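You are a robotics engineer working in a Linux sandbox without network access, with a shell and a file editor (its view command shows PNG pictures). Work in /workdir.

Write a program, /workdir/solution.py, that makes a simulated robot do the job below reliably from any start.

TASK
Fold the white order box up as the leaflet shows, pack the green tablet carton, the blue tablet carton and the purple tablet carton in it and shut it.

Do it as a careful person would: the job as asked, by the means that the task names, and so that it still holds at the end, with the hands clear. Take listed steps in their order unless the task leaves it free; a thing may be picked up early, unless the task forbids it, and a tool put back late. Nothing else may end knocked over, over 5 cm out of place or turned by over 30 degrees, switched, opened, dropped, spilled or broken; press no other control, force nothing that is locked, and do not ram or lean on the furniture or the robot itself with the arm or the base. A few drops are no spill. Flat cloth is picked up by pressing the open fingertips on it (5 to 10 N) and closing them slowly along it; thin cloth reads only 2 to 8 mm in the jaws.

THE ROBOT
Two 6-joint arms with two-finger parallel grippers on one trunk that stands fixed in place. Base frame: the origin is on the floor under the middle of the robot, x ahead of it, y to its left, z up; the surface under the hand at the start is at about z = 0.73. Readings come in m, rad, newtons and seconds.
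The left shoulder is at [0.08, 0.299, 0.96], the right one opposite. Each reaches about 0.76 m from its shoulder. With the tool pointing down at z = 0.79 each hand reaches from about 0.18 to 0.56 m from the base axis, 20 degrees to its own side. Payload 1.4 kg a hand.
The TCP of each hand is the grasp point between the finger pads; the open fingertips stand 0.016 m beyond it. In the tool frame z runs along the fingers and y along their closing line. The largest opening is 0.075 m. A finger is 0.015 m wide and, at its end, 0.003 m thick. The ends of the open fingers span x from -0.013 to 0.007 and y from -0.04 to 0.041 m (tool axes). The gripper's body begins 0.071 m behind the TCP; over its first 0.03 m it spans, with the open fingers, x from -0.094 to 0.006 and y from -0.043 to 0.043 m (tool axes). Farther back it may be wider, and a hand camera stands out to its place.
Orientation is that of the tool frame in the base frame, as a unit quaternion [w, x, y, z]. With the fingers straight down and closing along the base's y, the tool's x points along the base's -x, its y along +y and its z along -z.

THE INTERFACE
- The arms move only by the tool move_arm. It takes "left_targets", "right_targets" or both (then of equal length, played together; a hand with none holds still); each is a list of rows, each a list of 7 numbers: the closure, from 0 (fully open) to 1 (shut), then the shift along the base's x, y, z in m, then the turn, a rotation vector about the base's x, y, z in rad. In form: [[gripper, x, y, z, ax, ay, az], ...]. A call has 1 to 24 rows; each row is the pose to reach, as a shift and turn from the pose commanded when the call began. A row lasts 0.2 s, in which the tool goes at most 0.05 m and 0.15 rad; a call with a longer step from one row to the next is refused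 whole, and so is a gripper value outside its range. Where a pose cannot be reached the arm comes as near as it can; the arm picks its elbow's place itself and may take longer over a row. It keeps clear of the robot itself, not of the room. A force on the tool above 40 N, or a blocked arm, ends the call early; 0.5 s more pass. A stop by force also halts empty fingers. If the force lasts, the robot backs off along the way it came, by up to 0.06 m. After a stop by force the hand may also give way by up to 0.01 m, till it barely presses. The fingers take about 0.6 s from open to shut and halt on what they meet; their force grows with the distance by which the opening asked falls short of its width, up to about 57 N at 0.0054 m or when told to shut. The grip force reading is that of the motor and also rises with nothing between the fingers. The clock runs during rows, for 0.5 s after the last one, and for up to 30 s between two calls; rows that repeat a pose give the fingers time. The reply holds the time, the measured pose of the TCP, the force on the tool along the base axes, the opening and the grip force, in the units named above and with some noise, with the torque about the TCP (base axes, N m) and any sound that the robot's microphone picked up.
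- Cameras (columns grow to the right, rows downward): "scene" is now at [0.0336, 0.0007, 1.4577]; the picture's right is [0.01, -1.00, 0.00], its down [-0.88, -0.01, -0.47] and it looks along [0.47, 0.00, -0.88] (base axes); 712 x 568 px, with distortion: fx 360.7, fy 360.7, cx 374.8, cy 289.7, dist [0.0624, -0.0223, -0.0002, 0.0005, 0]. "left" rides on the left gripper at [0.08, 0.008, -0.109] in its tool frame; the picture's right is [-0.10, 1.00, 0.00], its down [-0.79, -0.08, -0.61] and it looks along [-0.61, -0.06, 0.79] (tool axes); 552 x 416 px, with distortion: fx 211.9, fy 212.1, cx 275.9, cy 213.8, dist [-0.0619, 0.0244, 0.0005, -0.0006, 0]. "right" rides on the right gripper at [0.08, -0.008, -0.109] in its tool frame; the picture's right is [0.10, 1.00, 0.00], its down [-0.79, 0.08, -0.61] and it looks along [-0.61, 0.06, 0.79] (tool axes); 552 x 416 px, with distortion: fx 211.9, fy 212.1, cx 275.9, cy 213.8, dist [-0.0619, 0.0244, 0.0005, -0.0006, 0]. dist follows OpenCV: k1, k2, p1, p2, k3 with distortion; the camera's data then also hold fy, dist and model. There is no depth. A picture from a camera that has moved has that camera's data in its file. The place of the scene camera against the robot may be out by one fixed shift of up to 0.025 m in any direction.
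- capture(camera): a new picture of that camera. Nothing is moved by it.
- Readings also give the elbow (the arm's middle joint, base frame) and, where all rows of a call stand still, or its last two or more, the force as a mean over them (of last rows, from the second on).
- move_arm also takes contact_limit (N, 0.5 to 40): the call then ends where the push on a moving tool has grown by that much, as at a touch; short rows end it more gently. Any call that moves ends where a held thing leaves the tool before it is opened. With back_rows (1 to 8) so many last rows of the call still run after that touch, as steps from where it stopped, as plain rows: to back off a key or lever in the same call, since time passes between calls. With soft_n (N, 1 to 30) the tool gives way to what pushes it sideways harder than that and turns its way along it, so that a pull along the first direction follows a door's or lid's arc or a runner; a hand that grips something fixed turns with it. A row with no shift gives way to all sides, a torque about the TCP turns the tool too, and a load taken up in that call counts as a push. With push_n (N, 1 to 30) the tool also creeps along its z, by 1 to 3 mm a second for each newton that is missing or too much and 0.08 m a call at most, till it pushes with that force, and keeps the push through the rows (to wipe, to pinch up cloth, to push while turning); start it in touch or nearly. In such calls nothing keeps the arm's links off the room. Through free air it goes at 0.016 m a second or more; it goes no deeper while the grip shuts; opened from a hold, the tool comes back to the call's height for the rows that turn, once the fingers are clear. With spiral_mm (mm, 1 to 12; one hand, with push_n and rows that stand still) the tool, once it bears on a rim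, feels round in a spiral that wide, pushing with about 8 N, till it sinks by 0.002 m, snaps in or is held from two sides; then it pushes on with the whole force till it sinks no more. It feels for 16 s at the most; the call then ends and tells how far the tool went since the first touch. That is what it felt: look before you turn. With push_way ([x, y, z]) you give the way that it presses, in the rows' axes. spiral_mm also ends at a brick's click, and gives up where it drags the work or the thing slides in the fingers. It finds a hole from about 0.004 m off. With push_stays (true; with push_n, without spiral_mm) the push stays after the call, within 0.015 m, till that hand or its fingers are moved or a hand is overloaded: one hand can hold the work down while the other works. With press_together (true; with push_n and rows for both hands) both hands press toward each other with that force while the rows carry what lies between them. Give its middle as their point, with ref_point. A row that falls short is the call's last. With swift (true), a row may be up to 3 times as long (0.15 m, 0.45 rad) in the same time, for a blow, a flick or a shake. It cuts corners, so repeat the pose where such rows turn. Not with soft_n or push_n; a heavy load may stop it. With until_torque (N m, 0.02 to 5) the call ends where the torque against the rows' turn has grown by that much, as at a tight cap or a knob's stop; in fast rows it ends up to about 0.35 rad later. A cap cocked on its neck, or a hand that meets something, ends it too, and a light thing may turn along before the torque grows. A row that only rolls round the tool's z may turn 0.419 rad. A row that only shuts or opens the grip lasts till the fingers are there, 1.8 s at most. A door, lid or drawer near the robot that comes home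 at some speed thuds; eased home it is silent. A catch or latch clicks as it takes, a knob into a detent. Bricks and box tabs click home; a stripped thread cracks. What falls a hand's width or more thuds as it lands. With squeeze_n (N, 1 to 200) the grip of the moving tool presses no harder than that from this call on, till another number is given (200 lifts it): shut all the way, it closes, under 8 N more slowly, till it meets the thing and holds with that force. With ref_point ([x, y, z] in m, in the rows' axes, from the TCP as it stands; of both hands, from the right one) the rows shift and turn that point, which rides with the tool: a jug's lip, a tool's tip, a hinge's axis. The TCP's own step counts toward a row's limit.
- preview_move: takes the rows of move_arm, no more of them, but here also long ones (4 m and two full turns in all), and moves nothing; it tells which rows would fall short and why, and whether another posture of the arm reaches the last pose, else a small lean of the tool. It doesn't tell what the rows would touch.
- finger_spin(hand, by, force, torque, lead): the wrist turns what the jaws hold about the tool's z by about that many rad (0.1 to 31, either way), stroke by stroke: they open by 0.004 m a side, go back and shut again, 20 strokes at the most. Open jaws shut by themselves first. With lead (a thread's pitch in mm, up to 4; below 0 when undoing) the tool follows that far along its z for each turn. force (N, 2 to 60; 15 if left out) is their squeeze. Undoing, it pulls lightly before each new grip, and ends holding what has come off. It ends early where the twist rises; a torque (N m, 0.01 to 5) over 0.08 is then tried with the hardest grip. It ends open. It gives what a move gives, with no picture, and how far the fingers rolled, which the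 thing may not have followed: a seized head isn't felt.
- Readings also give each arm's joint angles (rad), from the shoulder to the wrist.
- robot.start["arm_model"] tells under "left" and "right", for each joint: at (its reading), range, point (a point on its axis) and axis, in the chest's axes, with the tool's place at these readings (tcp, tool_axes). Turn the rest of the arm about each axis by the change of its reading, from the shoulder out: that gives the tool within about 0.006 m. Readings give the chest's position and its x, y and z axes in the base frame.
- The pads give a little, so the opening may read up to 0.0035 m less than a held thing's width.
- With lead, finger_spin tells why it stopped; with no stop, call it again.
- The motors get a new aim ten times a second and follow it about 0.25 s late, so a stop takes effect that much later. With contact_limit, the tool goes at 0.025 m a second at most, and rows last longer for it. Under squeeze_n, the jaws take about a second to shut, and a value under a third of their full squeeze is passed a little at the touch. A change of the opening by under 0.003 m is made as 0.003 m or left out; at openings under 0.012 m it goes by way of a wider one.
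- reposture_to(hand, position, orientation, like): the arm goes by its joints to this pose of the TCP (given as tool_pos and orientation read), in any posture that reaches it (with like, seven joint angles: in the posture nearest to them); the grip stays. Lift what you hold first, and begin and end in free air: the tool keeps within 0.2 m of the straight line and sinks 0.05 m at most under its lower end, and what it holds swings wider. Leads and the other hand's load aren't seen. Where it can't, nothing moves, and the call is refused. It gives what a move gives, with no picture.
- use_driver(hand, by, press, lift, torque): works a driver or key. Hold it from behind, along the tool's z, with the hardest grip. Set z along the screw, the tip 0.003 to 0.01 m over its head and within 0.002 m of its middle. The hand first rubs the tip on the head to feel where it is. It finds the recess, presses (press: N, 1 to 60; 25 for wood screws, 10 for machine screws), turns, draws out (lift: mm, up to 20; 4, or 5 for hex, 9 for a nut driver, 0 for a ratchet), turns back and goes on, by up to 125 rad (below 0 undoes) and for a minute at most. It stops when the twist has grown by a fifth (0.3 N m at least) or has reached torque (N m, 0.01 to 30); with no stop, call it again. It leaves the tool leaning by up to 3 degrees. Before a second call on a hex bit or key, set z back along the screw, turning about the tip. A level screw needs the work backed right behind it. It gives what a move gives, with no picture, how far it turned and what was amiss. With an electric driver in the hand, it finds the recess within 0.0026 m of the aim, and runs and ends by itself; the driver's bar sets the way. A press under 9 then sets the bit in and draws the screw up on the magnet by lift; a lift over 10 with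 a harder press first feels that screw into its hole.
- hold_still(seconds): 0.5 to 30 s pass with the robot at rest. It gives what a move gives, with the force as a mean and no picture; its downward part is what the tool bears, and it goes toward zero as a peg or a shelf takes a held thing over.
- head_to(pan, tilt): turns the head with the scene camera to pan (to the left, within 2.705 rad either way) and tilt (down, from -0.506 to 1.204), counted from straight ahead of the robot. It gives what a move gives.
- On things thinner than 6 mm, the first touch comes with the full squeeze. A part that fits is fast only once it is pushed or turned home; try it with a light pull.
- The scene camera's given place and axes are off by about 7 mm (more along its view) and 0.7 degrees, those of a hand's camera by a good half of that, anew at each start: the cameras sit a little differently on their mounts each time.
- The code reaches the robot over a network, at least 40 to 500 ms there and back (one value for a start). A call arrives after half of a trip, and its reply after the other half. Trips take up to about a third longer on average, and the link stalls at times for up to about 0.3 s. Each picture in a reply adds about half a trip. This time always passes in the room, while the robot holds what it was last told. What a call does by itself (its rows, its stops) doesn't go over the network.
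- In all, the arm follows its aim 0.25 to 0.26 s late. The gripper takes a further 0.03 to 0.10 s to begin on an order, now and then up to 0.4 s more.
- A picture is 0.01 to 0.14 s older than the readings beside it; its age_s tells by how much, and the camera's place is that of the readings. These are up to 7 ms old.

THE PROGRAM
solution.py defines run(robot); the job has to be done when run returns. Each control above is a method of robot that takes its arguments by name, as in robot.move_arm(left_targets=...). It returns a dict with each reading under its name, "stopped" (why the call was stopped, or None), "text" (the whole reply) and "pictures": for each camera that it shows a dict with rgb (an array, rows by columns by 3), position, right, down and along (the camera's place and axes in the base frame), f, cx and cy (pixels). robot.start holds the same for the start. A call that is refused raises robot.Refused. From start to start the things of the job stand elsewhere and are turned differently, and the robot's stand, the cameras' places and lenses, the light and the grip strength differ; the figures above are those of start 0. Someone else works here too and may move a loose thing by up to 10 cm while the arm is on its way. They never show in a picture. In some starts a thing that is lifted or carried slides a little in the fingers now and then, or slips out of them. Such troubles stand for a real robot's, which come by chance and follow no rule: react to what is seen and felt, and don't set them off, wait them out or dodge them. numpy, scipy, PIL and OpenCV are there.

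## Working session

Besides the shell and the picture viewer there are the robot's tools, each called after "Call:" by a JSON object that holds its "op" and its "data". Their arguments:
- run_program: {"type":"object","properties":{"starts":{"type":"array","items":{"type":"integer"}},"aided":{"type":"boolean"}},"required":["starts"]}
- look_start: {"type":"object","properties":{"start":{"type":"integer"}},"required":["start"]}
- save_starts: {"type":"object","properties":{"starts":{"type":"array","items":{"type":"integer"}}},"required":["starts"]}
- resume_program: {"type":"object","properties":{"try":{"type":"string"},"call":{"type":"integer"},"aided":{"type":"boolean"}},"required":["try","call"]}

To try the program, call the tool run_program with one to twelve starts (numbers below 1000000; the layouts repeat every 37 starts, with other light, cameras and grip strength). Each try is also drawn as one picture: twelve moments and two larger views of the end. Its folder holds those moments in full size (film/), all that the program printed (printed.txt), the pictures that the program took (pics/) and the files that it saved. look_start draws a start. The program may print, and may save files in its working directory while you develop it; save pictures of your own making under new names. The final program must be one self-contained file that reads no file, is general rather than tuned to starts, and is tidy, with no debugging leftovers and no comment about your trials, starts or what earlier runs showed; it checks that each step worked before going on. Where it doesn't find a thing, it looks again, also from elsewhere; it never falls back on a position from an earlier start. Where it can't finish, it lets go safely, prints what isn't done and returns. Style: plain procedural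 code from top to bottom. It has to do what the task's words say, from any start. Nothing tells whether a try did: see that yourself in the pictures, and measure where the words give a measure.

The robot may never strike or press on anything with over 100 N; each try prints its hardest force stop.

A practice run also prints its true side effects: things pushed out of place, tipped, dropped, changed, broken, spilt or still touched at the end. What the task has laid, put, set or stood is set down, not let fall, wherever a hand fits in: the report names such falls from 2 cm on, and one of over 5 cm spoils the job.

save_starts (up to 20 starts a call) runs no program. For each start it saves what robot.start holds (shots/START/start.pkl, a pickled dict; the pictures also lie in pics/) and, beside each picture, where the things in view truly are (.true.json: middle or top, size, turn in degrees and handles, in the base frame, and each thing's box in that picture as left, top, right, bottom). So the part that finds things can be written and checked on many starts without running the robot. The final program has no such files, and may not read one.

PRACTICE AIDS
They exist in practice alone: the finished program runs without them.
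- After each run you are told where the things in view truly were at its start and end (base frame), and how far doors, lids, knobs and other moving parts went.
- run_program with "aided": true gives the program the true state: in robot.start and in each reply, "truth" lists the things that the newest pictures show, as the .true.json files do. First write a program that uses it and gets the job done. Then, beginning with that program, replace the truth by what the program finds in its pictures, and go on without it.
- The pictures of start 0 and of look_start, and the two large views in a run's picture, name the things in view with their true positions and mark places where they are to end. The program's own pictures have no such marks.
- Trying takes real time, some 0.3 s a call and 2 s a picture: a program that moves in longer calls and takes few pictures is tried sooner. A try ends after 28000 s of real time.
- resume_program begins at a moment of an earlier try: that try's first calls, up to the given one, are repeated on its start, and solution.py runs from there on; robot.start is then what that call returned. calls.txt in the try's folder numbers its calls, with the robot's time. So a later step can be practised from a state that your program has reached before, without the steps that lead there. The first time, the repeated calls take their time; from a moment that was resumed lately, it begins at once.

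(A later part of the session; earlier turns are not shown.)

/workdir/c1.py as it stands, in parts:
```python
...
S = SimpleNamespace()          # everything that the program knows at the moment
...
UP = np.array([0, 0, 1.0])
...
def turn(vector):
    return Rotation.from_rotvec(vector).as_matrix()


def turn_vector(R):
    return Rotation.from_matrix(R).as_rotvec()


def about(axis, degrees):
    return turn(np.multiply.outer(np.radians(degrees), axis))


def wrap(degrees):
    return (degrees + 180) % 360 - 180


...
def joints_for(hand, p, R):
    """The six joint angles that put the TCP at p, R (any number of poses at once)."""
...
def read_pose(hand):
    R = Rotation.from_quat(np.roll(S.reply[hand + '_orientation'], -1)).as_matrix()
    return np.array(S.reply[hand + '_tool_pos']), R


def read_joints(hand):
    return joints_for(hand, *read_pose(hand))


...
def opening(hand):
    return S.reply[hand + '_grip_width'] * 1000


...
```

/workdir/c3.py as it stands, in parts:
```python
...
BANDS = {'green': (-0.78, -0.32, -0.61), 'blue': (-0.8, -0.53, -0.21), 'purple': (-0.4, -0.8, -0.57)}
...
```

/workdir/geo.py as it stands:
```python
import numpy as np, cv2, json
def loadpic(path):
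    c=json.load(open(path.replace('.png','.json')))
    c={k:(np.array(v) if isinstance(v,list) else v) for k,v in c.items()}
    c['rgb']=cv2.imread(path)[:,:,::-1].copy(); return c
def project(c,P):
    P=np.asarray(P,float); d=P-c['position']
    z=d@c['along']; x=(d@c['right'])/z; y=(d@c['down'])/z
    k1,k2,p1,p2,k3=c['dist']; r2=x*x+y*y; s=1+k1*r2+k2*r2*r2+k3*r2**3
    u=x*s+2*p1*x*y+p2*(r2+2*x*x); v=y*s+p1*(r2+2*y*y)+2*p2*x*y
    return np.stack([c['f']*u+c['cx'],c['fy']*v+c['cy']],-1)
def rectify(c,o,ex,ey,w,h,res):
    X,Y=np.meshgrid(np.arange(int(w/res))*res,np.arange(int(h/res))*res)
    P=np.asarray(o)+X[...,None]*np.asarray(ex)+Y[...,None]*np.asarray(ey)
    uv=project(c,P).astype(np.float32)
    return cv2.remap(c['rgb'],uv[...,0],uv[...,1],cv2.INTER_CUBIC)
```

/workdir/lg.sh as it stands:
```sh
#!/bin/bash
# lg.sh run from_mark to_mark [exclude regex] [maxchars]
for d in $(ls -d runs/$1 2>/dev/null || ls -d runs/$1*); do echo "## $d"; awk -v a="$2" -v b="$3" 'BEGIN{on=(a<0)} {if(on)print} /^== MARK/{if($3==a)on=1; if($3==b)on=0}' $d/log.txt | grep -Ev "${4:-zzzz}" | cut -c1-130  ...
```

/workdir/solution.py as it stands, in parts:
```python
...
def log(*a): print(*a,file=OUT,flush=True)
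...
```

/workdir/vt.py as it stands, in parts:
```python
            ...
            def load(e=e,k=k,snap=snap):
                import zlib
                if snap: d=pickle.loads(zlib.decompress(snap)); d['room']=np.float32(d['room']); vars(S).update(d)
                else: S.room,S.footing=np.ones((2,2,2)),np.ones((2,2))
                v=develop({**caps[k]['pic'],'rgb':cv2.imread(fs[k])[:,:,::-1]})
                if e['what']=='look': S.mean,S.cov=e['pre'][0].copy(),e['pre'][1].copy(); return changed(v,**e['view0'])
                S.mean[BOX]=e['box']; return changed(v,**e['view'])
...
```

```bash
cd /workdir && cat c2.py
```

```text
# ---------------------------------------------------------------- the box's shape

def mirrored(outline):
    return [(-x, y) for x, y in outline[::-1]]


def symmetric(half):
    return half + mirrored(half)


CARD = 0.003
SIDE = [(86.5, -53.3), (127.2, -53.3), (127.2, 53.3), (86.5, 53.3)]
FRONT_EAR = [(88.7, -53.3), (88.7, -105.5), (115, -105.5), (125, -86), (125, -53.3)]
BACK_EAR = [(125.2, 53.3), (125.2, 79), (115, 99.3), (88.9, 99.3), (88.9, 53.3)]
WING = [(82, 101), (88, 102.7), (94, 106.3), (101, 113.7), (108.5, 125), (115, 139), (115, 179.3), (82, 192.3)]
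SLOT = [(29.4, -52), (29.4, -48), (65, -48), (65, -52)]
SLOTS = [SLOT, mirrored(SLOT)]
# Each panel on the flat blank (mm; x to the box's right, y toward the lid):
# what it hangs on, a point of its crease, the way from the crease into it, and its outline.
PANELS = {
    'floor': (None, (0, 0), (0, 1), symmetric([(86.5, -56.5), (86.5, 56.5)])),
    'right side': ('floor', (86.5, 0), (1, 0), SIDE),
    'left side': ('floor', (-86.5, 0), (-1, 0), mirrored(SIDE)),
    'right front ear': ('right side', (107, -53.3), (0, -1), FRONT_EAR),
    'left front ear': ('left side', (-107, -53.3), (0, -1), mirrored(FRONT_EAR)),
    'right back ear': ('right side', (107, 53.3), (0, 1), BACK_EAR),
    'left back ear': ('left side', (-107, 53.3), (0, 1), mirrored(BACK_EAR)),
    'front wall': ('floor', (0, -56.5), (0, -1), symmetric([(86.5, -97.6), (86.5, -56.5)])),
    'wall top': ('front wall', (0, -97.6), (0, -1), symmetric([(83.3, -104.4), (83.3, -97.6)])),
    'inner wall': ('wall top', (0, -104.4), (0, -1), symmetric(
        [(29.5, -142.2), (31, -145.3), (63.5, -145.3), (65, -142.2), (80.5, -142.2), (83.2, -104.4)])),
    'back wall': ('floor', (0, 56.5), (0, 1), symmetric([(86.5, 56.5), (86.5, 96.5), (82, 97.6)])),
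    'lid': ('back wall', (0, 97.6), (0, 1), symmetric([(82, 97.6), (82, 199), (76.5, 200.6)])),
    'right lid wing': ('lid', (82, 159), (1, 0), WING),
    'left lid wing': ('lid', (-82, 159), (-1, 0), mirrored(WING)),
    'lid flap': ('lid', (0, 200.6), (0, 1), symmetric([(76.5, 200.6), (65.5, 233.3)])),
}
NAMES = list(PANELS)

# One Kalman filter holds the box (x, y, turn and the 14 fold angles), the error of the scene camera
# and, for each arm, the lasting and the momentary errors of its joints.
BOX, SCENE = slice(0, 17), slice(17, 23)
ARM = {'left': slice(23, 35), 'right': slice(35, 47)}
FOLD = {name: 2 + i for i, name in enumerate(NAMES) if i}


def angle(name):
    return S.mean[FOLD[name]]


def expect(index, value, spread):
    """Replace what the filter holds at index by a new guess."""
    index = np.arange(len(S.mean))[index].reshape(-1)
    S.mean[index] = value
    S.cov[index, :] = S.cov[:, index] = 0
    S.cov[index, index] = np.square(spread)


def loosen(shift, degrees):
    """The box may have slid by about so much."""
    S.cov[:3, :3] += np.diag([shift, shift, degrees]) ** 2


def apart(first, second):
    """How far two places (x, y, turn) differ, a turn counting as its way at 0.1 m."""
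    return np.hypot(np.linalg.norm(first[:2] - second[:2]), 0.1 * np.radians(wrap(first[2] - second[2])))


def on_box(box, x, y, z):
    """The point that lies x, y mm from the middle of the box's floor and z mm over the table."""
    return np.array([box[0], box[1], TABLE]) + about(UP, box[2]) @ np.array([x, y, z]) / 1000


def panel_frames(box):
    """For each panel, the turn and the shift that take the flat blank to where it is."""
    R, t = [about(UP, box[2])], [np.array([box[0], box[1], TABLE + CARD / 2])]
    for fold, (parent, crease, (x, y), _) in zip(box[3:], list(PANELS.values())[1:]):
        j, crease = NAMES.index(parent), np.array([*crease, 0]) / 1000
        K = np.array([[0, 0, -x], [0, 0, -y], [x, y, 0]])
        F = np.eye(3) + sind(fold) * K + (1 - cosd(fold)) * K @ K
        R.append(R[j] @ F)
        t.append(t[j] + R[j] @ (crease - F @ crease))
    return np.array(R), np.array(t)


def panel_corners(box):
    return [np.c_[np.array(panel[3]) / 1000, np.zeros(len(panel[3]))] @ R.T + t
            for panel, R, t in zip(PANELS.values(), *panel_frames(box))]


def cut_edge_points():
    """Points along all cut edges of the blank: panel number, x, y and the outward direction."""
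    points = []
    for k, panel in enumerate(PANELS.values()):
        others = [np.float32(PANELS[name][3]) for name in NAMES if name != NAMES[k]]
        for outline in [panel[3]] + (SLOTS if k == 0 else []):
            for a, b in zip(np.array(outline, float), np.roll(outline, -1, 0)):
                length = np.linalg.norm(b - a)
                out = (b - a)[::-1] * [1, -1] / length
                count = int(length / 4 + 0.5)
                for p in a + np.outer((np.arange(count) + 0.5) / count, b - a):
                    if all(cv2.pointPolygonTest(o, tuple(p + 0.7 * out), False) <= 0 for o in others):
                        points.append((k, *p / 1000, *out))
    return np.array(points)


EDGE = cut_edge_points()
OWNER = EDGE[:, 0].astype(int)


def inside(outline, p):
    a = np.array(outline) / 1000
    b = np.roll(a, -1, 0)
    x, y = p[:, :1], p[:, 1:2]
    crossing = a[:, 0] + (y - a[:, 1]) * (b[:, 0] - a[:, 0]) / (b[:, 1] - a[:, 1] + 1e-12)
    return (((a[:, 1] > y) != (b[:, 1] > y)) & (x < crossing)).sum(1) % 2 == 1


def ray_hits(eye, points, R, t):
    """For each panel, where the rays from the eye to the points meet it: 1 at the point, inf if missed."""
    hits = np.full((len(R), len(points)), np.inf)
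    for k, panel in enumerate(PANELS.values()):
        start, way = (eye - t[k]) @ R[k], (points - eye) @ R[k]
        share = (np.sign(start[2]) * CARD / 2 - start[2]) / (way[:, 2] + 1e-12)
        p = start + share[:, None] * way
        met = (share > 0) & inside(panel[3], p)
        if k == 0:
            met &= ~inside(SLOTS[0], p) & ~inside(SLOTS[1], p)
        hits[k, met] = share[met]
    return hits


# ---------------------------------------------------------------- pictures

def project(view, points):
    d = (points - view.at) @ view.R
    x, y = np.moveaxis(d[..., :2] / np.maximum(d[..., 2:], 1e-3), -1, 0)
    k1, k2, p1, p2, k3 = view.dist
    r = np.minimum(x * x + y * y, 3)
    s = 1 + r * (k1 + r * (k2 + r * k3))
    uv = np.stack([x * s + 2 * p1 * x * y + p2 * (r + 2 * x * x), y * s + p1 * (r + 2 * y * y) + 2 * p2 * x * y], -1)
    return uv * view.focal + view.middle


def sample(image, uv):
    flat = np.clip(uv.reshape(-1, uv.shape[-2], 2), -9999, 9999).astype(np.float32)
    return cv2.remap(image, flat[..., 0], flat[..., 1], cv2.INTER_LINEAR).reshape(uv.shape[:-1] + image.shape[2:])


def nudged(view, nudge):
    R = turn(nudge[3:])
    return changed(view, at=view.pivot + nudge[:3] + R @ (view.at - view.pivot), R=R @ view.R, pivot=view.pivot + nudge[:3])


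def develop(picture):
    """A picture as brightness, warmth of colour and a mask of what the dark robot doesn't hide."""
    u, _, v = np.linalg.svd(np.array([picture['right'], picture['down'], picture['along']], float).T)
    rgb = cv2.GaussianBlur(picture['rgb'].astype(np.float32), (0, 0), 0.7) + 6
    light = np.log(rgb.mean(2))
    dark = cv2.morphologyEx(np.uint8(light < np.percentile(light, 90) - 0.95), cv2.MORPH_OPEN, np.ones((5, 5)))
    at = np.array(picture['position'], float)
    return SimpleNamespace(at=at, pivot=at, R=u @ v, dist=picture['dist'], focal=np.array([picture['f'], picture['fy']]),
                           middle=np.array([picture['cx'], picture['cy']]), rgb=rgb, light=light,
                           warm=np.log(rgb[..., 0] / rgb[..., 2]), seen=1 - np.float32(cv2.dilate(dark, np.ones((7, 7)))))


# The outline of a fingertip as its hand's camera sees it: a point (mm; y from the pad outward)
# and a direction out of the finger, in tool axes.
FINGERTIP = np.array([(x, 0.3, z, 0, -1, 0) for x, z in ((4, 16), (1, 16), (-2, 16), (-4.5, 16), (-7.5, 14), (-10, 11.5))]
                     + [(7, y, z, 0, 1, 0.3) for y, z in ((2.8, 13), (3.4, 10), (4.1, 6), (4.8, 2), (5.6, -3), (6.6, -8))]
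                     + [(6.6, 1.7, 15.4, 0.8, 0, 0.6)] * 3) / 1000
MOUNT_SHIFTS = np.stack(np.meshgrid(*[np.arange(-9, 9.1, 0.6) / 1000] * 3), -1).reshape(-1, 3)


def mount_shift(hand, view, p, R):
    """Where the camera truly sits on the hand (read at p, R), from where its pictures show the open fingertips."""
    if opening(hand) > OPEN - 0.5 and S.mount_looks[hand] < 8:
        tips = np.vstack([(FINGERTIP + [0, OPEN / 2000, 0, 0, 0, 0]) * [1, s, 1, 1, s, 1] for s in (1, -1)])
        outside, within = (sample(view.light, project(view, (tips[:, :3] + s * tips[:, 3:] - MOUNT_SHIFTS[:, None]) @ R.T + p))
                           for s in (0.9, -0.9))
        S.mount_score[hand] += np.clip(outside - within, -1, 1).sum(1)
        S.mount_looks[hand] += 1
    score = S.mount_score[hand] / max(S.mount_looks[hand], 1) - dot(MOUNT_SHIFTS, MOUNT_SHIFTS) / 0.015 ** 2
    weight = np.exp((score - score.max()) * 2)
    return weight @ MOUNT_SHIFTS / weight.sum()


def picture(camera):
    """A new picture, placed as well as is known, and how the filter's state moves that camera."""
    wait()
    view = develop(S.robot.capture(camera=camera)['pictures'][camera])
    link = np.zeros((23, len(S.mean)))
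    link[:17, BOX] = np.eye(17)
    if camera == 'scene':
        link[17:, SCENE] = np.eye(6)
        return changed(nudged(view, S.mean[SCENE]), link=link, camera=camera)
    p, R = read_pose(camera)
    mount_at, mount_R = S.mount.setdefault(camera, ((view.at - p) @ R, R.T @ view.R))
    R = view.R @ mount_R.T
    p = view.at - R @ mount_at
    mount_at = mount_at + mount_shift(camera, view, p, R)
    expect(slice(ARM[camera].start + 6, ARM[camera].stop), 0, np.radians([0.15, 0.15, 0.2, 0.35, 0.35, 0.3]))
    p, R, J = pose_for(camera, joints_for(camera, p, R) + joint_error(camera))
    link[17:, ARM[camera]] = np.hstack([J, J])
    return changed(view, at=p + R @ mount_at, pivot=p, R=R @ mount_R, link=link, camera=camera)


def visible(view, points):
    d = (points - view.at) @ view.R
    return (np.hypot(d[..., 0], d[..., 1]) < 1.7 * d[..., 2]) & (sample(view.seen, project(view, points)) > 0.99)


def ground_grid(centre, reach, step):
    x, y = np.meshgrid(*[c + np.arange(-round(reach / step), round(reach / step) + 1) * step for c in centre[:2]], indexing='ij')
    return np.stack([x, y, np.full_like(x, TABLE)], -1)


def add_whiteness(view, box):
    """Rate each pixel from 0 (as warm as the table, or dark) to 1 (as neutral as the card)."""
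    ground = ground_grid(box, 0.26, 0.008).reshape(-1, 3)
    ground = ground[visible(view, ground) & (np.hypot(*(ground[:, :2] - box[:2]).T) < 0.26)]
    if len(ground) < 50:
        view.white = 0 * view.light
        return
    warm, light = (sample(image, project(view, ground)) for image in (view.warm, view.light))
    bright = light > np.percentile(light, 90) - 0.5
    table = np.percentile(warm[bright], 93)
    for _ in range(3):
        table = np.median(warm[bright & (warm > table - 0.09)])
    card = bright & (warm < table - 0.13) & (warm > table - 0.42)
    card = np.median(warm[card]) if card.sum() > 20 else table - 0.25
    lit = np.clip((view.light - np.percentile(light, 80) + 1.1) / 0.5, 0, 1)
    view.white = np.float32(np.clip((table - view.warm) / (table - card), 0, 1) * lit)
    view.levels = table, card


def edge_places(box, face):
    R, t = panel_frames(box)
    return np.einsum('nij,nj->ni', R[OWNER], np.c_[EDGE[:, 1:3], face * CARD / 2]) + t[OWNER]


def contour(view, box):
    """The cut edges as the view would show them: pixel, direction across and how much each counts."""
    R, t = panel_frames(box)
    face = np.sign(dot(view.at - t, R[:, :, 2]))[OWNER]
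    points = edge_places(box, face)
    normal = R[OWNER, :, 2]
    out = np.einsum('nij,nj->ni', R[OWNER, :, :2], EDGE[:, 3:])
    uv = project(view, points)
    along = project(view, points + 0.001 * np.cross(normal, out)) - uv
    size = np.linalg.norm(along, axis=1)
    across = along[:, ::-1] * [1, -1] / (size[:, None] + 1e-9)
    spread = dot(project(view, points + 0.001 * out) - uv, across)
    across *= np.sign(spread)[:, None]
    beside = points + out * (0.0015 / np.maximum(abs(spread), 0.3))[:, None]
    hits = ray_hits(view.at, np.vstack([points, beside]), R, t)
    hits[np.tile(OWNER, 2), np.arange(2 * len(points))] = np.inf
    before, behind = hits.min(0).reshape(2, -1)
    cut_shows = dot(project(view, points - (face * CARD)[:, None] * normal) - uv, across) > 0.8
    weight = ((before > 0.985) & visible(view, points)) * np.minimum(size * 4, 3) / 3
    return SimpleNamespace(uv=uv, across=across, face=face, weight=weight, plain=np.isinf(behind) | cut_shows)


def edge_strength(view, edges, reach, span):
    """How much the picture looks like each edge at each offset across it."""
    offsets = np.arange(-reach - span, reach + span + 0.01, 0.5)
    lines = edges.uv[:, None] + offsets[:, None] * edges.across[:, None]
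    m = int(2 * span)
    kernel = np.r_[np.ones(m), 0, -np.ones(m)][None] / m
    white, light = (cv2.filter2D(sample(image, lines), -1, kernel)[:, m:-m] for image in (view.white, view.light))
    clear = cv2.erode(np.float32(sample(view.seen, lines) > 0.99), np.ones((1, 2 * m + 1)))[:, m:-m]
    shade = np.where(edges.plain, 0.5, 1)[:, None] * np.minimum(abs(light) * 4, 0.6)
    return offsets[m:-m], np.maximum(white, shade) * clear


def agreement(view, box, reach=1):
    """For each edge point, its weight and how well the picture bears it out."""
    edges = contour(view, box)
    return edges.weight, np.minimum(edge_strength(view, edges, reach, 1.5)[1].max(1), 0.5) * 2


def fit(view, guess, prior, reaches):
    """Pull the box and the camera (17 + 6 numbers) from the guess onto the edges in the picture."""
    start = np.r_[S.mean[BOX], np.zeros(6)]
    state = np.r_[guess, np.zeros(23 - len(guess))]
    probes = np.r_[1e-4, 1e-4, np.full(15, 0.05), np.full(3, 1e-4), np.full(3, 5e-4)]
    for reach in reaches:
        edges = contour(nudged(view, state[17:]), state[BOX])
        offsets, strength = edge_strength(view, edges, reach, max(1.5, reach // 5))
        J = np.stack([dot(project(nudged(view, s[17:]), edge_places(s[BOX], edges.face)) - edges.uv, edges.across)
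                      for s in state + np.diag(probes)], 1) / probes
        change = np.zeros(23)
        for width in np.maximum(reach * np.array([0.7, 0.5, 0.35, 0.25]), 0.8):
            vote = np.maximum(strength - 0.12, 0) ** 2 * np.exp(-0.5 * ((offsets - (J @ change)[:, None]) / width) ** 2)
            total = vote.sum(1)
            weighted = J.T * edges.weight * total / (total + 0.15) / (width ** 2 + 1) / 3
            information = weighted @ J
            pull = np.linalg.solve(np.eye(23) + information @ prior,
                                   weighted @ (vote @ offsets / (total + 1e-9) + J @ (state - start)))
            change = start + prior @ pull - state
        state = state + change
    weight, match = agreement(nudged(view, state[17:]), state[BOX])
    return SimpleNamespace(state=state, pull=pull, information=information, quality=weight @ match / (weight.sum() + 10),
                           score=weight @ (match - 0.4))


def search(view, reach, turns):
    """The poses near the expected one at which the box's outline covers the white on the table, the best first."""
    step, box = 0.004, S.mean[BOX]
    ground = ground_grid(box, reach + 0.28, step)
    footing = look_up(S.footing, ground)
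    white = np.float32((2 * sample(view.white, project(view, ground)) - 1) * visible(view, ground))
    white[(footing < 0) & (white > 0)] = 0
    found = []
    for degrees in turns:
        turned = box + degrees * np.eye(17)[2]
        shape = np.zeros((141, 141), np.uint8)
        for corners in panel_corners(turned):
            shadow = view.at + (corners - view.at) * (view.at[2] - TABLE) / np.maximum(view.at[2] - corners[:, 2:], 0.02)
            cv2.fillPoly(shape, [np.int32(((shadow[:, 1::-1] - box[1::-1]) / step + 70) * 16)], 1, shift=4)
        rim = np.ones((7, 7))
        pattern = 2.0 * shape - cv2.dilate(shape, rim) - 0.7 * cv2.erode(shape, rim)
        scores = cv2.matchTemplate(white, np.float32(pattern), cv2.TM_CCORR)
        shift = np.array(np.unravel_index(scores.argmax(), scores.shape)) - (len(scores) - 1) / 2
        found.append((scores.max(), turned + np.r_[shift * step, np.zeros(15)]))
    poses = []
    for _, guess in sorted(found, key=lambda each: -each[0]):
        if all(apart(guess, each) > 0.02 for each in poses):
            poses.append(guess)
    return poses


def scan(view, box, index, values):
    """The box with one fold set to the value that the picture bears out best."""
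    boxes = np.tile(box, (len(values), 1))
    boxes[:, index] = values
    return boxes[np.argmax([weight @ (match - 0.4) for weight, match in (agreement(view, each, 2) for each in boxes)])]


def believe(view, result):
    """Take a fit into the filter; gives the view with its camera put right."""
    spread = S.cov @ view.link.T
    S.mean = S.mean + spread @ result.pull
    S.cov = S.cov - spread @ np.linalg.solve(np.eye(23) + result.information @ view.link @ spread, result.information) @ spread.T
    S.cov = (S.cov + S.cov.T) / 2
    if view.camera != 'scene':
        p, R = pose(view.camera)
        S.aim[view.camera] = changed(S.aim[view.camera], p=p, R=R)
    return nudged(view, result.state[17:])


def refit(view, guess, prior, unsure):
    """Fit the box from a guess, trying each fold in `unsure` all through its range."""
    result = fit(view, guess, prior, (12, 8, 4, 3, 2))
    for name, (low, high) in unsure.items():
        box = scan(nudged(view, result.state[17:]), result.state[BOX], FOLD[name], np.arange(low, high + 1, 3))
        result = fit(view, np.r_[box, result.state[17:]], prior, (6, 4, 3, 2))
    return result


def look(view, unsure=None, reach=0.12, turns=range(-40, 41, 4)):
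    """Update the box from a picture; `unsure` names folds with the range in which each may lie.

    Gives the view, or None if the box isn't seen within the reach and the turns of where it was expected.
    """
    unsure = unsure or {}
    loosen(0.0005, 0.2)
    S.cov[3:17, 3:17] += np.diag(S.mean[3:17] > 3) * 0.7 ** 2
    for name in unsure:
        expect(FOLD[name], angle(name), 30)
    add_whiteness(view, S.mean[BOX])
    prior = view.link @ S.cov @ view.link.T
    result = max((refit(view, guess, prior, unsure) for guess in (S.mean[BOX], search(view, 0.03, range(-12, 13, 3))[0])),
                 key=lambda each: each.score)
    wide, doubtful = np.diag(np.r_[0.1, 0.1, 30, np.zeros(20)]) ** 2, result.quality < 0.6
    others = [refit(view, guess, prior + wide, unsure) for guess in search(view, reach, turns)[:4 if doubtful else 1]
              if doubtful or apart(guess, result.state) > 0.015]
    moved = max(others or [result], key=lambda each: each.score)
    if moved.quality > 0.54 and moved.score > 1.15 * max(result.score, 0) + 5:
        loosen(0.1, 30)
        result = moved
    S.quality = result.quality  #dev
    return believe(view, result) if result.quality > 0.5 else None
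```

```bash
cd /workdir && cat > tq.py <<'E'
# tq.py RUN a b: per call joints asked / reached
from vt import *
L=pickle.load(open(f'runs/{sys.argv[1]}/log.pkl','rb')); a,b=int(sys.argv[2]),int(sys.argv[3])
for e in L:
    if not a<=e.get('call',-1)<=b: continue
    if e['what']=='look': print('  look',e['view0']['camera'],round(e['q'],2),e['post'][:3].round(3),'true',np.round(e['truth']['box']['centre'],3),e['truth']['box']['yaw'],e['truth']['box'].get('tilt'))
    if e['what']!='move_arm': continue
    S.reply=e; h=[k[:-8] for k in e['args'] if 'targets' in k][0]
    print(e['call'],round(e['t']),h[0],'n%d'%len(e['args'][h+'_targets']),np.round(e[h+'_tool_pos'],3),'w%d'%opening(h),'F',np.round(e[h+'_contact_force']).astype(int),'q',read_joints(h).round(2),np.round(e[h+'_joint angles'],2) if len(sys.argv)>4 else '',(e['stopped'] or '')[:30],'OOR' if 'out of reach' in e['text'] else '', 'bw',e['tr']['back wall'],np.round(e['box']['centre'],3),round(e['box']['yaw']))
E
python3 tq.py 080_start140 742 760 1; python3 tq.py 080_start146 626 642 1
```

```text
  look left 0.83 [0.38  0.08  5.297] true [0.386 0.086 0.731] 7.0 0
743 1338 l n3 [0.28  0.238 0.755] w30 F [1 0 0] q [-0.42  0.38  2.41  0.38  0.02  0.99] [ 0.42  0.38  0.    2.41  0.38  1.55 -0.99]   bw 0 [0.386 0.086 0.731] 7
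744 1340 l n1 [0.286 0.235 0.754] w12 F [-1  1  0] q [-0.42  0.38  2.41  0.35  0.02  1.  ] [ 0.42  0.38  0.    2.41  0.35  1.55 -1.  ]   bw 0 [0.386 0.086 0.731] 7
746 1344 l n6 [0.292 0.156 0.838] w3 F [-2  6 -4] q [-0.67  0.32  2.06  0.82 -0.02  0.74] [ 0.67  0.32  0.    2.05  0.82  1.59 -0.74]   bw 69 [0.387 0.084 0.732] 7
748 1352 l n4 [0.292 0.184 0.824] w2 F [-1 -4  3] q [-0.55  0.23  2.22  0.67  0.06  0.86] [ 0.55  0.23  0.    2.22  0.67  1.51 -0.86]   bw 69 [0.387 0.085 0.731] 7
749 1354 l n7 [0.291 0.184 0.823] w30 F [-1  0 -2] q [-0.55  0.23  2.22  0.67  0.07  0.86] [ 0.55  0.23  0.    2.22  0.67  1.51 -0.86]  OOR bw 33 [0.387 0.085 0.731] 7
750 1355 l n4 [0.3   0.191 0.876] w55 F [-1  0 -1] q [-0.52  0.1   2.14  0.85  0.06  0.9 ] [ 0.52  0.1   0.    2.14  0.85  1.51 -0.9 ]   bw 33 [0.387 0.085 0.731] 7
751 1357 r n4 [0.369 0.033 0.771] w0 F [1 2 3] q [ 0.58  0.83  1.69  0.28 -0.54  0.64] [0.58 0.83 0.   1.69 0.28 1.03 0.64]   bw 33 [0.374 0.043 0.731] 6
752 1362 l n24 [0.22  0.488 0.969] w75 F [ 0  0 -2] q [0.85 0.   1.86 1.21 0.02 0.19] [-0.85  0.    0.    1.86  1.21  1.55 -0.19]   bw 33 [0.373 0.042 0.731] 6
753 1365 l n8 [0.135 0.525 1.001] w75 F [ 0  1 -1] q [ 1.26 -0.04  1.77  1.32  0.01 -0.04] [-1.26 -0.04  0.    1.77  1.32  1.56  0.04]   bw 33 [0.373 0.042 0.731] 6
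754 1370 r n24 [ 0.24  -0.549  0.914] w75 F [ 2 -2  0] q [-0.93  0.17  1.89  0.91  0.08  0.2 ] [-0.93  0.17  0.    1.89  0.91  1.65  0.2 ]   bw 33 [ 0.413 -0.114  0.731] -6
755 1372 r n6 [ 0.121 -0.556  0.936] w75 F [ 1 -2  0] q [-1.23  0.01  1.98  1.    0.2   0.12] [-1.23  0.02  0.    1.98  1.    1.77  0.12]   bw 33 [ 0.413 -0.114  0.731] -6
756 1374 r n4 [ 0.123 -0.542  1.   ] w75 F [ 0  0 -1] q [-1.22 -0.07  1.81  1.24  0.19  0.15] [-1.22 -0.07  0.    1.81  1.24  1.76  0.15]   bw 33 [ 0.413 -0.114  0.731] -6
  look scene 0.55 [ 0.46  -0.029 69.104] true [ 0.413 -0.114  0.731] -6.0 0
  look left 0.8 [   0.385    0.072 -354.135] true [0.383 0.07  0.731] 7.0 0
627 994 l n3 [0.281 0.224 0.753] w29 F [0 0 1] q [-0.47  0.42  2.37  0.41  0.03  1.  ] [ 0.47  0.42  0.    2.37  0.41  1.54 -1.  ]   bw 0 [0.383 0.07  0.731] 7
628 995 l n1 [0.284 0.222 0.752] w3 F [0 1 0] q [-0.47  0.42  2.37  0.4   0.03  1.  ] [ 0.47  0.42  0.    2.37  0.39  1.54 -1.  ]   bw 0 [0.383 0.07  0.731] 6
630 998 l n6 [0.292 0.146 0.838] w2 F [ 0  5 -2] q [-0.7   0.35  2.02  0.84 -0.01  0.78] [ 0.7   0.35  0.    2.02  0.84  1.58 -0.78]   bw 68 [0.383 0.07  0.731] 6
632 1006 l n4 [0.292 0.173 0.825] w2 F [-1 -3  2] q [-0.58  0.26  2.18  0.7   0.07  0.88] [ 0.58  0.26  0.    2.18  0.7   1.5  -0.88]   bw 44 [0.383 0.07  0.731] 6
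633 1008 l n7 [0.291 0.173 0.825] w29 F [ 0  0 -1] q [-0.58  0.26  2.18  0.7   0.08  0.89] [ 0.58  0.26  0.    2.18  0.7   1.49 -0.88]  OOR bw 32 [0.383 0.07  0.731] 6
634 1009 l n4 [0.302 0.182 0.884] w54 F [-1  0 -1] q [-0.54  0.12  2.07  0.91  0.08  0.94] [ 0.54  0.12  0.    2.07  0.91  1.49 -0.94]   bw 32 [0.383 0.07  0.731] 6
635 1010 r n4 [0.368 0.023 0.762] w0 F [2 2 3] q [ 0.58  0.84  1.69  0.31 -0.51  0.58] [0.58 0.84 0.   1.69 0.31 1.06 0.58]   bw 32 [0.371 0.036 0.731] 6
636 1016 l n24 [0.215 0.482 0.975] w74 F [ 0 -1 -1] q [0.84 0.   1.84 1.26 0.03 0.23] [-0.84  0.    0.    1.84  1.26  1.54 -0.23]   bw 32 [0.371 0.035 0.731] 6
637 1018 l n8 [0.133 0.515 1.005] w74 F [ 1  1 -2] q [ 1.25 -0.04  1.76  1.37  0.02  0.  ] [-1.25 -0.04  0.    1.76  1.37  1.56 -0.  ]   bw 32 [0.371 0.034 0.731] 6
638 1023 r n24 [ 0.247 -0.534  0.913] w75 F [ 1 -2 -1] q [-0.87  0.19  1.87  0.96  0.08  0.15] [-0.87  0.19  0.    1.87  0.96  1.66  0.15]   bw 32 [0.368 0.027 0.731] 6
639 1025 r n7 [ 0.113 -0.552  0.937] w75 F [ 2 -1  2] q [-1.23  0.05  1.95  1.07  0.22  0.06] [-1.23  0.05  0.    1.95  1.07  1.79  0.06]   bw 32 [0.368 0.027 0.731] 6
  look scene 0.82 [   0.369    0.024 -353.673] true [0.368 0.027 0.731] 6.0 0
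642 1033 r n24 [ 0.383 -0.148  0.834] w75 F [-2  0  0] q [ 0.22  0.5   1.87  0.64 -0.4   0.32] [0.22 0.5  0.   1.87 0.64 1.17 0.32]   bw 32 [0.368 0.027 0.731] 6
```

View /workdir/runs/080_start140/film/11_1376s.png

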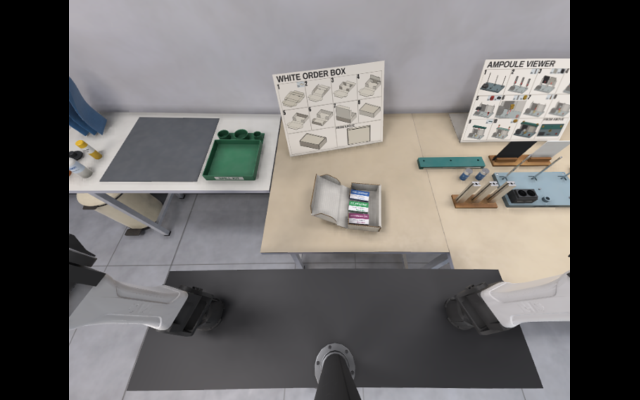

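```bash
cd /workdir && cat > to.py <<'E'
from vt import *
import glob,collections
C=collections.Counter()
for d in sorted(glob.glob('runs/0[5-8]*_start*')):
    try: L=pickle.load(open(d+'/log.pkl','rb'))
    except Exception: continue
    for e in L:
        if e['what']=='move_arm' and 'out of reach' in e['text']:
            h=[k[:-8] for k in e['args'] if 'targets' in k][0]
            l=[x for x in e['text'].split('\n') if 'out of reach' in x][0]
            print(d[5:],e['call'],'n%d'%len(e['args'][h+'_targets']),(e['stopped'] or '')[:20],l.replace('hand out of reach, approached as far as the arm can','').replace("the arm can't take that pose from this posture",'POST')[:210])
E
python3 to.py | tail -40
cat > tb.py <<'E'
# carton track in box frame
from vt import *
def inb(t,b):
    R=about(UP,b['yaw'])[:2,:2]; p=(np.array(t['centre'][:2])-b['centre'][:2])@R*1000
    return '%4d%4d%4d'%(*p,wrap(2*(t['yaw']-b['yaw']-90))/2)
L=pickle.load(open(f'runs/{sys.argv[1]}/log.pkl','rb')); on=False; last=None
for e in L:
    if e['what']=='mark' and e['tag']==6: on=True
    if on and e['what'] in('look','carton','mark'):
        T=e['truth']; s=' | '.join(n[0]+inb(T[n+' tablet carton'],T['box']) for n in BANDS)
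        if s!=last: print(e['call'],e['what'],s)
        last=s
E
python3 tb.py 080_start143 | head -40; ./lg.sh 080_start143 6 7
```

```text
059_start4 716 n4  left : row 1 (row 1: the arm would meet the other arm; short by 0.013 m and 0.017 rad)
059_start4 717 n4  left : row 1 (row 1: the arm would meet the other arm; short by 0.013 m and 0.035 rad)
059_start4 718 n4  left : row 1 (row 1: the arm would meet the other arm; short by 0.011 m and 0.035 rad)
059_start4 719 n4  right : row 1 (row 1: the arm would meet the other arm; short by 0.009 m and 0.035 rad)
059_start4 720 n4  right : row 1 (row 1: the arm would meet the other arm; short by 0.005 m and 0.017 rad)
059_start4 721 n4  right : row 1 (row 1: the arm would meet the other arm; short by 0.004 m and 0.017 rad)
059_start4 722 n2  right : row 1 (row 1: the arm would meet the other arm; short by 0.024 m and 0.105 rad)
059_start4 725 n5  right : row 1 (row 1: the arm would meet the other arm; short by 0.017 m and 0.07 rad)
059_start4 726 n17  right : row 1 (row 1: the arm would meet the other arm; short by 0.016 m and 0.052 rad)
059_start4 727 n4  left : row 1 (row 1: the arm would meet the other arm; short by 0.013 m and 0.035 rad)
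059_start4 728 n4  left : row 1 (row 1: the arm would meet the other arm; short by 0.013 m and 0.035 rad)
059_start4 729 n4  left : row 1 (row 1: the arm would meet the other arm; short by 0.012 m and 0.035 rad)
059_start4 730 n4  right : row 1 (row 1: the arm would meet the other arm; short by 0.01 m and 0.035 rad)
059_start4 731 n4  right : row 1 (row 1: the arm would meet the other arm; short by 0.006 m and 0.017 rad)
059_start4 732 n4  right : row 1 (row 1: the arm would meet the other arm; short by 0.005 m and 0.017 rad)
059_start4 733 n1  right : row 1 (row 1: the arm would meet the other arm; short by 0.013 m and 0.052 rad)
059_start4 760 n22  left : row 15 (row 15: joint 4 at its end (1 is at the shoulder); short by 0.006 m and 0.052 rad)
064_start13 614 n6  left : row 1 (row 1: POST; short by 0.0 m and 0.052 rad)
065_start4 212 n3  right : row 1 (row 1: the arm would meet the robot's body; short by 0.014 m and 0.07 rad)
069_start29 759 n7  left : row 1 (row 1: POST; short by 0.0 m and 0.052 rad)
077_start8 34 n15  right : row 14 (row 14: the arm would meet the robot's body; short by 0.018 m and 0.0 rad)
077_start8 35 n4  right : row 1 (row 1: the arm would meet the robot's body; short by 0.004 m and 0.017 rad)
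077_start8 53 n15  right : row 14 (row 14: the arm would meet the robot's body; short by 0.015 m and 0.0 rad)
077_start8 56 n5  right : row 1 (row 1: the arm would meet the robot's body; short by 0.023 m and 0.035 rad)
077_start8 57 n15  right : row 13 (row 13: the arm would meet the robot's body; short by 0.007 m and 0.0 rad)
077_start8 58 n19  right : row 1 (row 1: the arm would meet the robot's body; short by 0.012 m and 0.017 rad)
077_start82 34 n15  right : row 14 (row 14: the arm would meet the robot's body; short by 0.014 m and 0.0 rad)
077_start82 35 n4  right : row 1 (row 1: the arm would meet the robot's body; short by 0.005 m and 0.017 rad)
077_start82 53 n15  right : row 14 (row 14: the arm would meet the robot's body; short by 0.018 m and 0.0 rad)
077_start82 54 n4  right : row 1 (row 1: the arm would meet the robot's body; short by 0.003 m and 0.017 rad)
077_start82 72 n15  right : row 14 (row 14: the arm would meet the robot's body; short by 0.017 m and 0.0 rad)
077_start82 90 n15  right : row 14 (row 14: the arm would meet the robot's body; short by 0.016 m and 0.0 rad)
077_start82 91 n4  right : row 1 (row 1: the arm would meet the robot's body; short by 0.005 m and 0.017 rad)
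077_start82 109 n15  right : row 14 (row 14: the arm would meet the robot's body; short by 0.017 m and 0.0 rad)
077_start82 110 n4  right : row 1 (row 1: the arm would meet the robot's body; short by 0.004 m and 0.017 rad)
077_start82 128 n15  right : row 14 (row 14: the arm would meet the robot's body; short by 0.018 m and 0.0 rad)
077_start82 129 n4  right : row 1 (row 1: the arm would meet the robot's body; short by 0.004 m and 0.017 rad)
080_start136 694 n7  left : row 1 (row 1: POST; short by 0.0 m and 0.052 rad)
080_start140 749 n7  left : row 1 (row 1: POST; short by 0.0 m and 0.052 rad)
080_start146 633 n7  left : row 1 (row 1: POST; short by 0.0 m and 0.052 rad)
535 mark g -99-341 -10 | b-246-313  13 | p  41 345 -29
549 look g  85-301  20 | b -56-351  43 | p-135 364   1
564 look g  -1  -1   0 | b -56-351  43 | p-135 364   1
572 look g  -1   1   0 | b -56-351  43 | p-135 364   1
587 carton g  -1   1   0 | b  30-276  35 | p-135 364   1
601 look g  -1   1   0 | b  58   2   0 | p-135 364   1
609 look g  -2   2  -1 | b  49   2  -4 | p-129 370  -1
628 look g  -3   2  -1 | b  62   0   0 | p 116 306 -43
645 look g  -3   2  -1 | b  62   0   0 | p -64   4   1
653 look g   2   2  -1 | b  62   0   0 | p -50   9   1
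668 look g   2   2  -1 | b  63   0   0 | p -39  10   3
686 look g   3   3  -1 | b  63   0  -1 | p -38  10   3
761 look g   2   2   0 | b  63   0   0 | p -38   9   3
831 look g   2   2  -1 | b  63  -1  -1 | p -39  10   2
907 look g   2   3  -1 | b  63   0  -1 | p -39  11   3
994 look g   2   4  -1 | b  63   0  -1 | p -38  12   3
## runs/080_start143
plan green carton 16 [0.42 0.01 509.11] legs 1|leg left right -1 [0.42 0.01 149.11]|L 540 l q73 [1 -3 -0]|grip 2.3|L 549 l q80 [2 0 0]|way (left, 0, 1) [0.24]|carton green q81 [4 -2 0 0]|grip 38.6|carry at 65|L 564 l q58 [2 -1 -0]|lowered 5|L 572 l q56 [2 -1 -0]|carton green q71 [-1 -4 -1 3]|draw blue left [0.54 0.26 102 ] 0.12 0.28 [0.54 -0.14 -0.83] [0.26 0.97 0 ]|carton blue q87 [6 -1 1 0]|carton blue q87 [6 -3 1 0]|way (left, 50, -1) [0.32]|carton blue q83 [2 -3 0 0]|grip 38.6|carry at 65|L 601 l q62 [2 -1 -0]|lowered 2|L 609 l q55 [7 -5 -2]|carton blue q78 [1 -2 -1 3]|plan purple carton 17 [0.4 -0.05 193.83] legs 1|leg right right 1 [0.4 -0.05 193.83]|L 618 r q60 [6 -4 -2]|grip 2.0|L 628 r q64 [3 -2 0]|way (right, -50, -1) [0.23]|carton purple q77 [0 1 0 0]|grip 38.9|carry at 76|L 645 r q57 [3 -1 0]|lowered -3|L 653 r q63 [2 0 0]|carton purple q80 [2 -1 0 3]|== MARK 7 call 656 t 1276 [0.4 -0.05 193.07] Rs92 Ls88 Rfe90 Lfe90 Rbe88 Lbe86 fw89 wt80 iw98 Rw99 Lw97 fl59|
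```

```bash
cd /workdir && cat > th.py <<'E'
# th.py RUN call hand n: commanded pose by integration (reset only at stops) vs measured
from vt import *
L=pickle.load(open(f'runs/{sys.argv[1]}/log.pkl','rb')); a,b,h=int(sys.argv[2]),int(sys.argv[3]),sys.argv[4]
cmd=None
for e in L:
    if e['what']!='move_arm': continue
    S.reply=e
    if cmd is not None and h+'_targets' in e['args']:
        r=np.array(e['args'][h+'_targets'][-1]); r1=np.array(e['args'][h+'_targets'][0]); c1=(cmd[0]+r1[1:4],turn(r1[4:])@cmd[1]); cmd=(cmd[0]+r[1:4],turn(r[4:])@cmd[1])
    if e['stopped']: cmd=read_pose(h)
    if a<=e['call']<=b and h+'_targets' in e['args']:
        p,R=read_pose(h); print(e['call'],'OOR' if 'out of reach' in e['text'] else '   ',bool(e['stopped']),'dp',((cmd[0]-p)*1000).round(),'dR',np.degrees(turn_vector(cmd[1]@R.T)).round(1),'qcmd',joints_for(h,*cmd).round(2),'row1',r1[1:].round(3))
E
python3 th.py 080_start140 735 757 left; python3 th.py 080_start140 735 757 right; python3 th.py 080_start136 688 712 left;  python3 th.py 077_start82 32 40 right; python3 th.py 065_start4 208 220 right
```

```text
739     False dp [-1. -1. -6.] dR [ 0.6  0.5 -1.6] qcmd [-0.13  0.1   2.23  0.82  0.02  0.8 ] row1 [ 0.002  0.005 -0.001  0.028  0.002 -0.006]
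740     False dp [ 4. -4. -4.] dR [ 0.1 -1.1 -1.2] qcmd [-0.44  0.22  2.37  0.59  0.02  0.98] row1 [-0.001 -0.013 -0.005 -0.     0.003 -0.097]
743     False dp [ 6. -2. -3.] dR [ 0.1 -1.2 -0.7] qcmd [-0.43  0.39  2.41  0.35  0.01  1.  ] row1 [ 0.008  0.001  0.005  0.001 -0.005 -0.014]
744     False dp [ 2.  0. -1.] dR [ 0.5 -0.2 -0.5] qcmd [-0.43  0.39  2.41  0.35  0.01  1.  ] row1 [ 0.003 -0.001  0.001 -0.004 -0.009 -0.001]
746     False dp [ 10. -28.   5.] dR [-5.6 -1.8 -0.1] qcmd [-0.69  0.32  2.01  0.78  0.04  0.73] row1 [ 0.008 -0.013  0.035 -0.014 -0.031  0.012]
748     False dp [ 5. 10.  0.] dR [ 2.  -2.1 -0.8] qcmd [-0.54  0.22  2.24  0.65  0.01  0.88] row1 [ 0.002  0.021  0.001 -0.003 -0.028 -0.009]
749 OOR False dp [ 4. 12. 55.] dR [ 2.6 -1.5 -0.7] qcmd [-0.54  0.11  2.12  0.89  0.01  0.88] row1 [ 0.  0.  0.  0. -0.  0.]
750     False dp [-0.  3. 61.] dR [ 2.7 -1.1 -1.1] qcmd [-0.54  0.03  1.96  1.1   0.01  0.9 ] row1 [ 0.007 -0.005  0.008 -0.016 -0.031 -0.011]
752     False dp [-4.  4. 63.] dR [1.1 2.2 0.8] qcmd [ 0.84  0.03  1.57  1.47 -0.02  0.17] row1 [-0. -0.  0. -0.  0.  0.]
753     False dp [-4.  1. 61.] dR [-0.5  2.1  0.5] qcmd [ 1.26  0.02  1.47  1.59 -0.02 -0.05] row1 [-0.011  0.007  0.004  0.    -0.002  0.091]
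737     False dp [ 3. 10. -2.] dR [ 1.  -0.7 -1.2] qcmd [ 0.64  0.89  1.6   0.18 -0.59  0.71] row1 [ 0.002  0.001  0.015  0.028 -0.018 -0.005]
738     False dp [-22. -33. -61.] dR [-10.9   2.2  -1.9] qcmd [ 0.64  0.99  1.64  0.22 -0.44  0.69] row1 [-0.001  0.004 -0.004  0.008 -0.    -0.003]
751     False dp [ -8. -18.  -9.] dR [-4.7  0.8 -0.7] qcmd [ 0.58  0.82  1.72  0.33 -0.48  0.62] row1 [ 0.003  0.008 -0.003  0.014 -0.011 -0.019]
754     False dp [-12.   7.   7.] dR [ 0.3  0.1 -0. ] qcmd [-0.95  0.12  1.92  0.94  0.08  0.18] row1 [ 0.001  0.001  0.034  0.005 -0.008  0.   ]
755     False dp [-8.  5.  7.] dR [ 0.4 -0.1 -0.3] qcmd [-1.26 -0.01  1.98  1.04  0.19  0.1 ] row1 [-0.023 -0.007  0.005 -0.01   0.024 -0.049]
756     False dp [-0.  9. 12.] dR [ 0.6 -1.1 -0.1] qcmd [-1.22 -0.09  1.78  1.3   0.17  0.15] row1 [-0.003  0.006  0.02  -0.01  -0.022  0.035]
688     False dp [ 5. -1. -0.] dR [-0.2 -0.  -0.1] qcmd [-0.31  0.35  2.48  0.36  0.01  1.07] row1 [ 0.004  0.011  0.003  0.009 -0.006  0.038]
689     False dp [ 2. -3.  2.] dR [0.1 0.4 0.1] qcmd [-0.32  0.34  2.48  0.36  0.01  1.07] row1 [ 0.001 -0.003  0.001 -0.002 -0.007 -0.007]
691     False dp [ 11. -24.   4.] dR [-4.  -0.4  1.6] qcmd [-0.63  0.25  2.09  0.78  0.04  0.76] row1 [ 0.011 -0.017  0.034 -0.014 -0.045  0.009]
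693     False dp [7. 5. 3.] dR [ 1.7 -1.  -0.5] qcmd [-0.45  0.15  2.31  0.68  0.01  0.94] row1 [-0.     0.027  0.     0.005 -0.017 -0.007]
694 OOR False dp [ 7.  5. 58.] dR [ 1.8 -1.1 -0.4] qcmd [-0.45  0.03  2.19  0.92  0.01  0.94] row1 [0. 0. 0. 0. 0. 0.]
695     False dp [-1. -0. 64.] dR [ 1.8 -0.2 -0.8] qcmd [-0.43 -0.04  2.    1.14  0.01  0.95] row1 [ 0.01  -0.003  0.011 -0.016 -0.029 -0.   ]
697     False dp [-1. -2. 65.] dR [1.  1.5 1.2] qcmd [ 0.93 -0.01  1.56  1.53 -0.03  0.13] row1 [-0. -0. -0. -0.  0. -0.]
698     False dp [ 2. -1. 64.] dR [0.6 1.5 0.7] qcmd [ 1.23 -0.01  1.47  1.61 -0.03 -0.04] row1 [-0.011  0.006  0.004  0.001 -0.002  0.094]
209     False dp [ 0. -1. -4.] dR [ 1.5 -0.6  0.1] qcmd [ 0.86  0.28  2.27  0.61  0.02 -1.4 ] row1 [ 0.002  0.001  0.042 -0.006  0.009  0.002]
212 OOR False dp [ -3.  -9. -47.] dR [0.4 0.7 1.4] qcmd [ 0.85  0.42  2.32  0.43  0.01 -1.43] row1 [-0.008 -0.012 -0.001 -0.043  0.046  0.024]
213     False dp [ -0.  -4. -47.] dR [1.4 0.1 2.4] qcmd [ 0.83  0.58  2.35  0.24  0.   -1.48] row1 [ 0.001 -0.003 -0.026  0.013  0.004  0.025]
215     False dp [ -2.  -2. -49.] dR [0.7 0.2 1.4] qcmd [ 0.88  0.75  1.95  0.44  0.   -0.88] row1 [-0.001 -0.001  0.01  -0.01   0.009 -0.   ]
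216     False dp [ -0.  -2. -38.] dR [ 1.3 -0.6  1.7] qcmd [ 0.9   0.58  1.95  0.61  0.   -0.87] row1 [-0.01  -0.006  0.004 -0.002  0.001  0.   ]
219     False dp [ -4.  -2. -51.] dR [0.7 0.3 1.7] qcmd [ 0.97  0.94  1.39  0.88 -0.07 -0.67] row1 [ 0.002 -0.005  0.03   0.02   0.004  0.018]Traceback (most recent call last):
  File "/workdir/th.py", line 12, in <module>
    p,R=read_pose(h); print(e['call'],'OOR' if 'out of reach' in e['text'] else '   ',bool(e['stopped']),'dp',((cmd[0]-p)*1000).round(),'dR',np.degrees(turn_vector(cmd[1]@R.T)).round(1),'qcmd',joints_for(h,*cmd).round(2),'row1',r1[1:].round(3))
                                                                                                                ~~~^^^
TypeError: 'NoneType' object is not subscriptable
```

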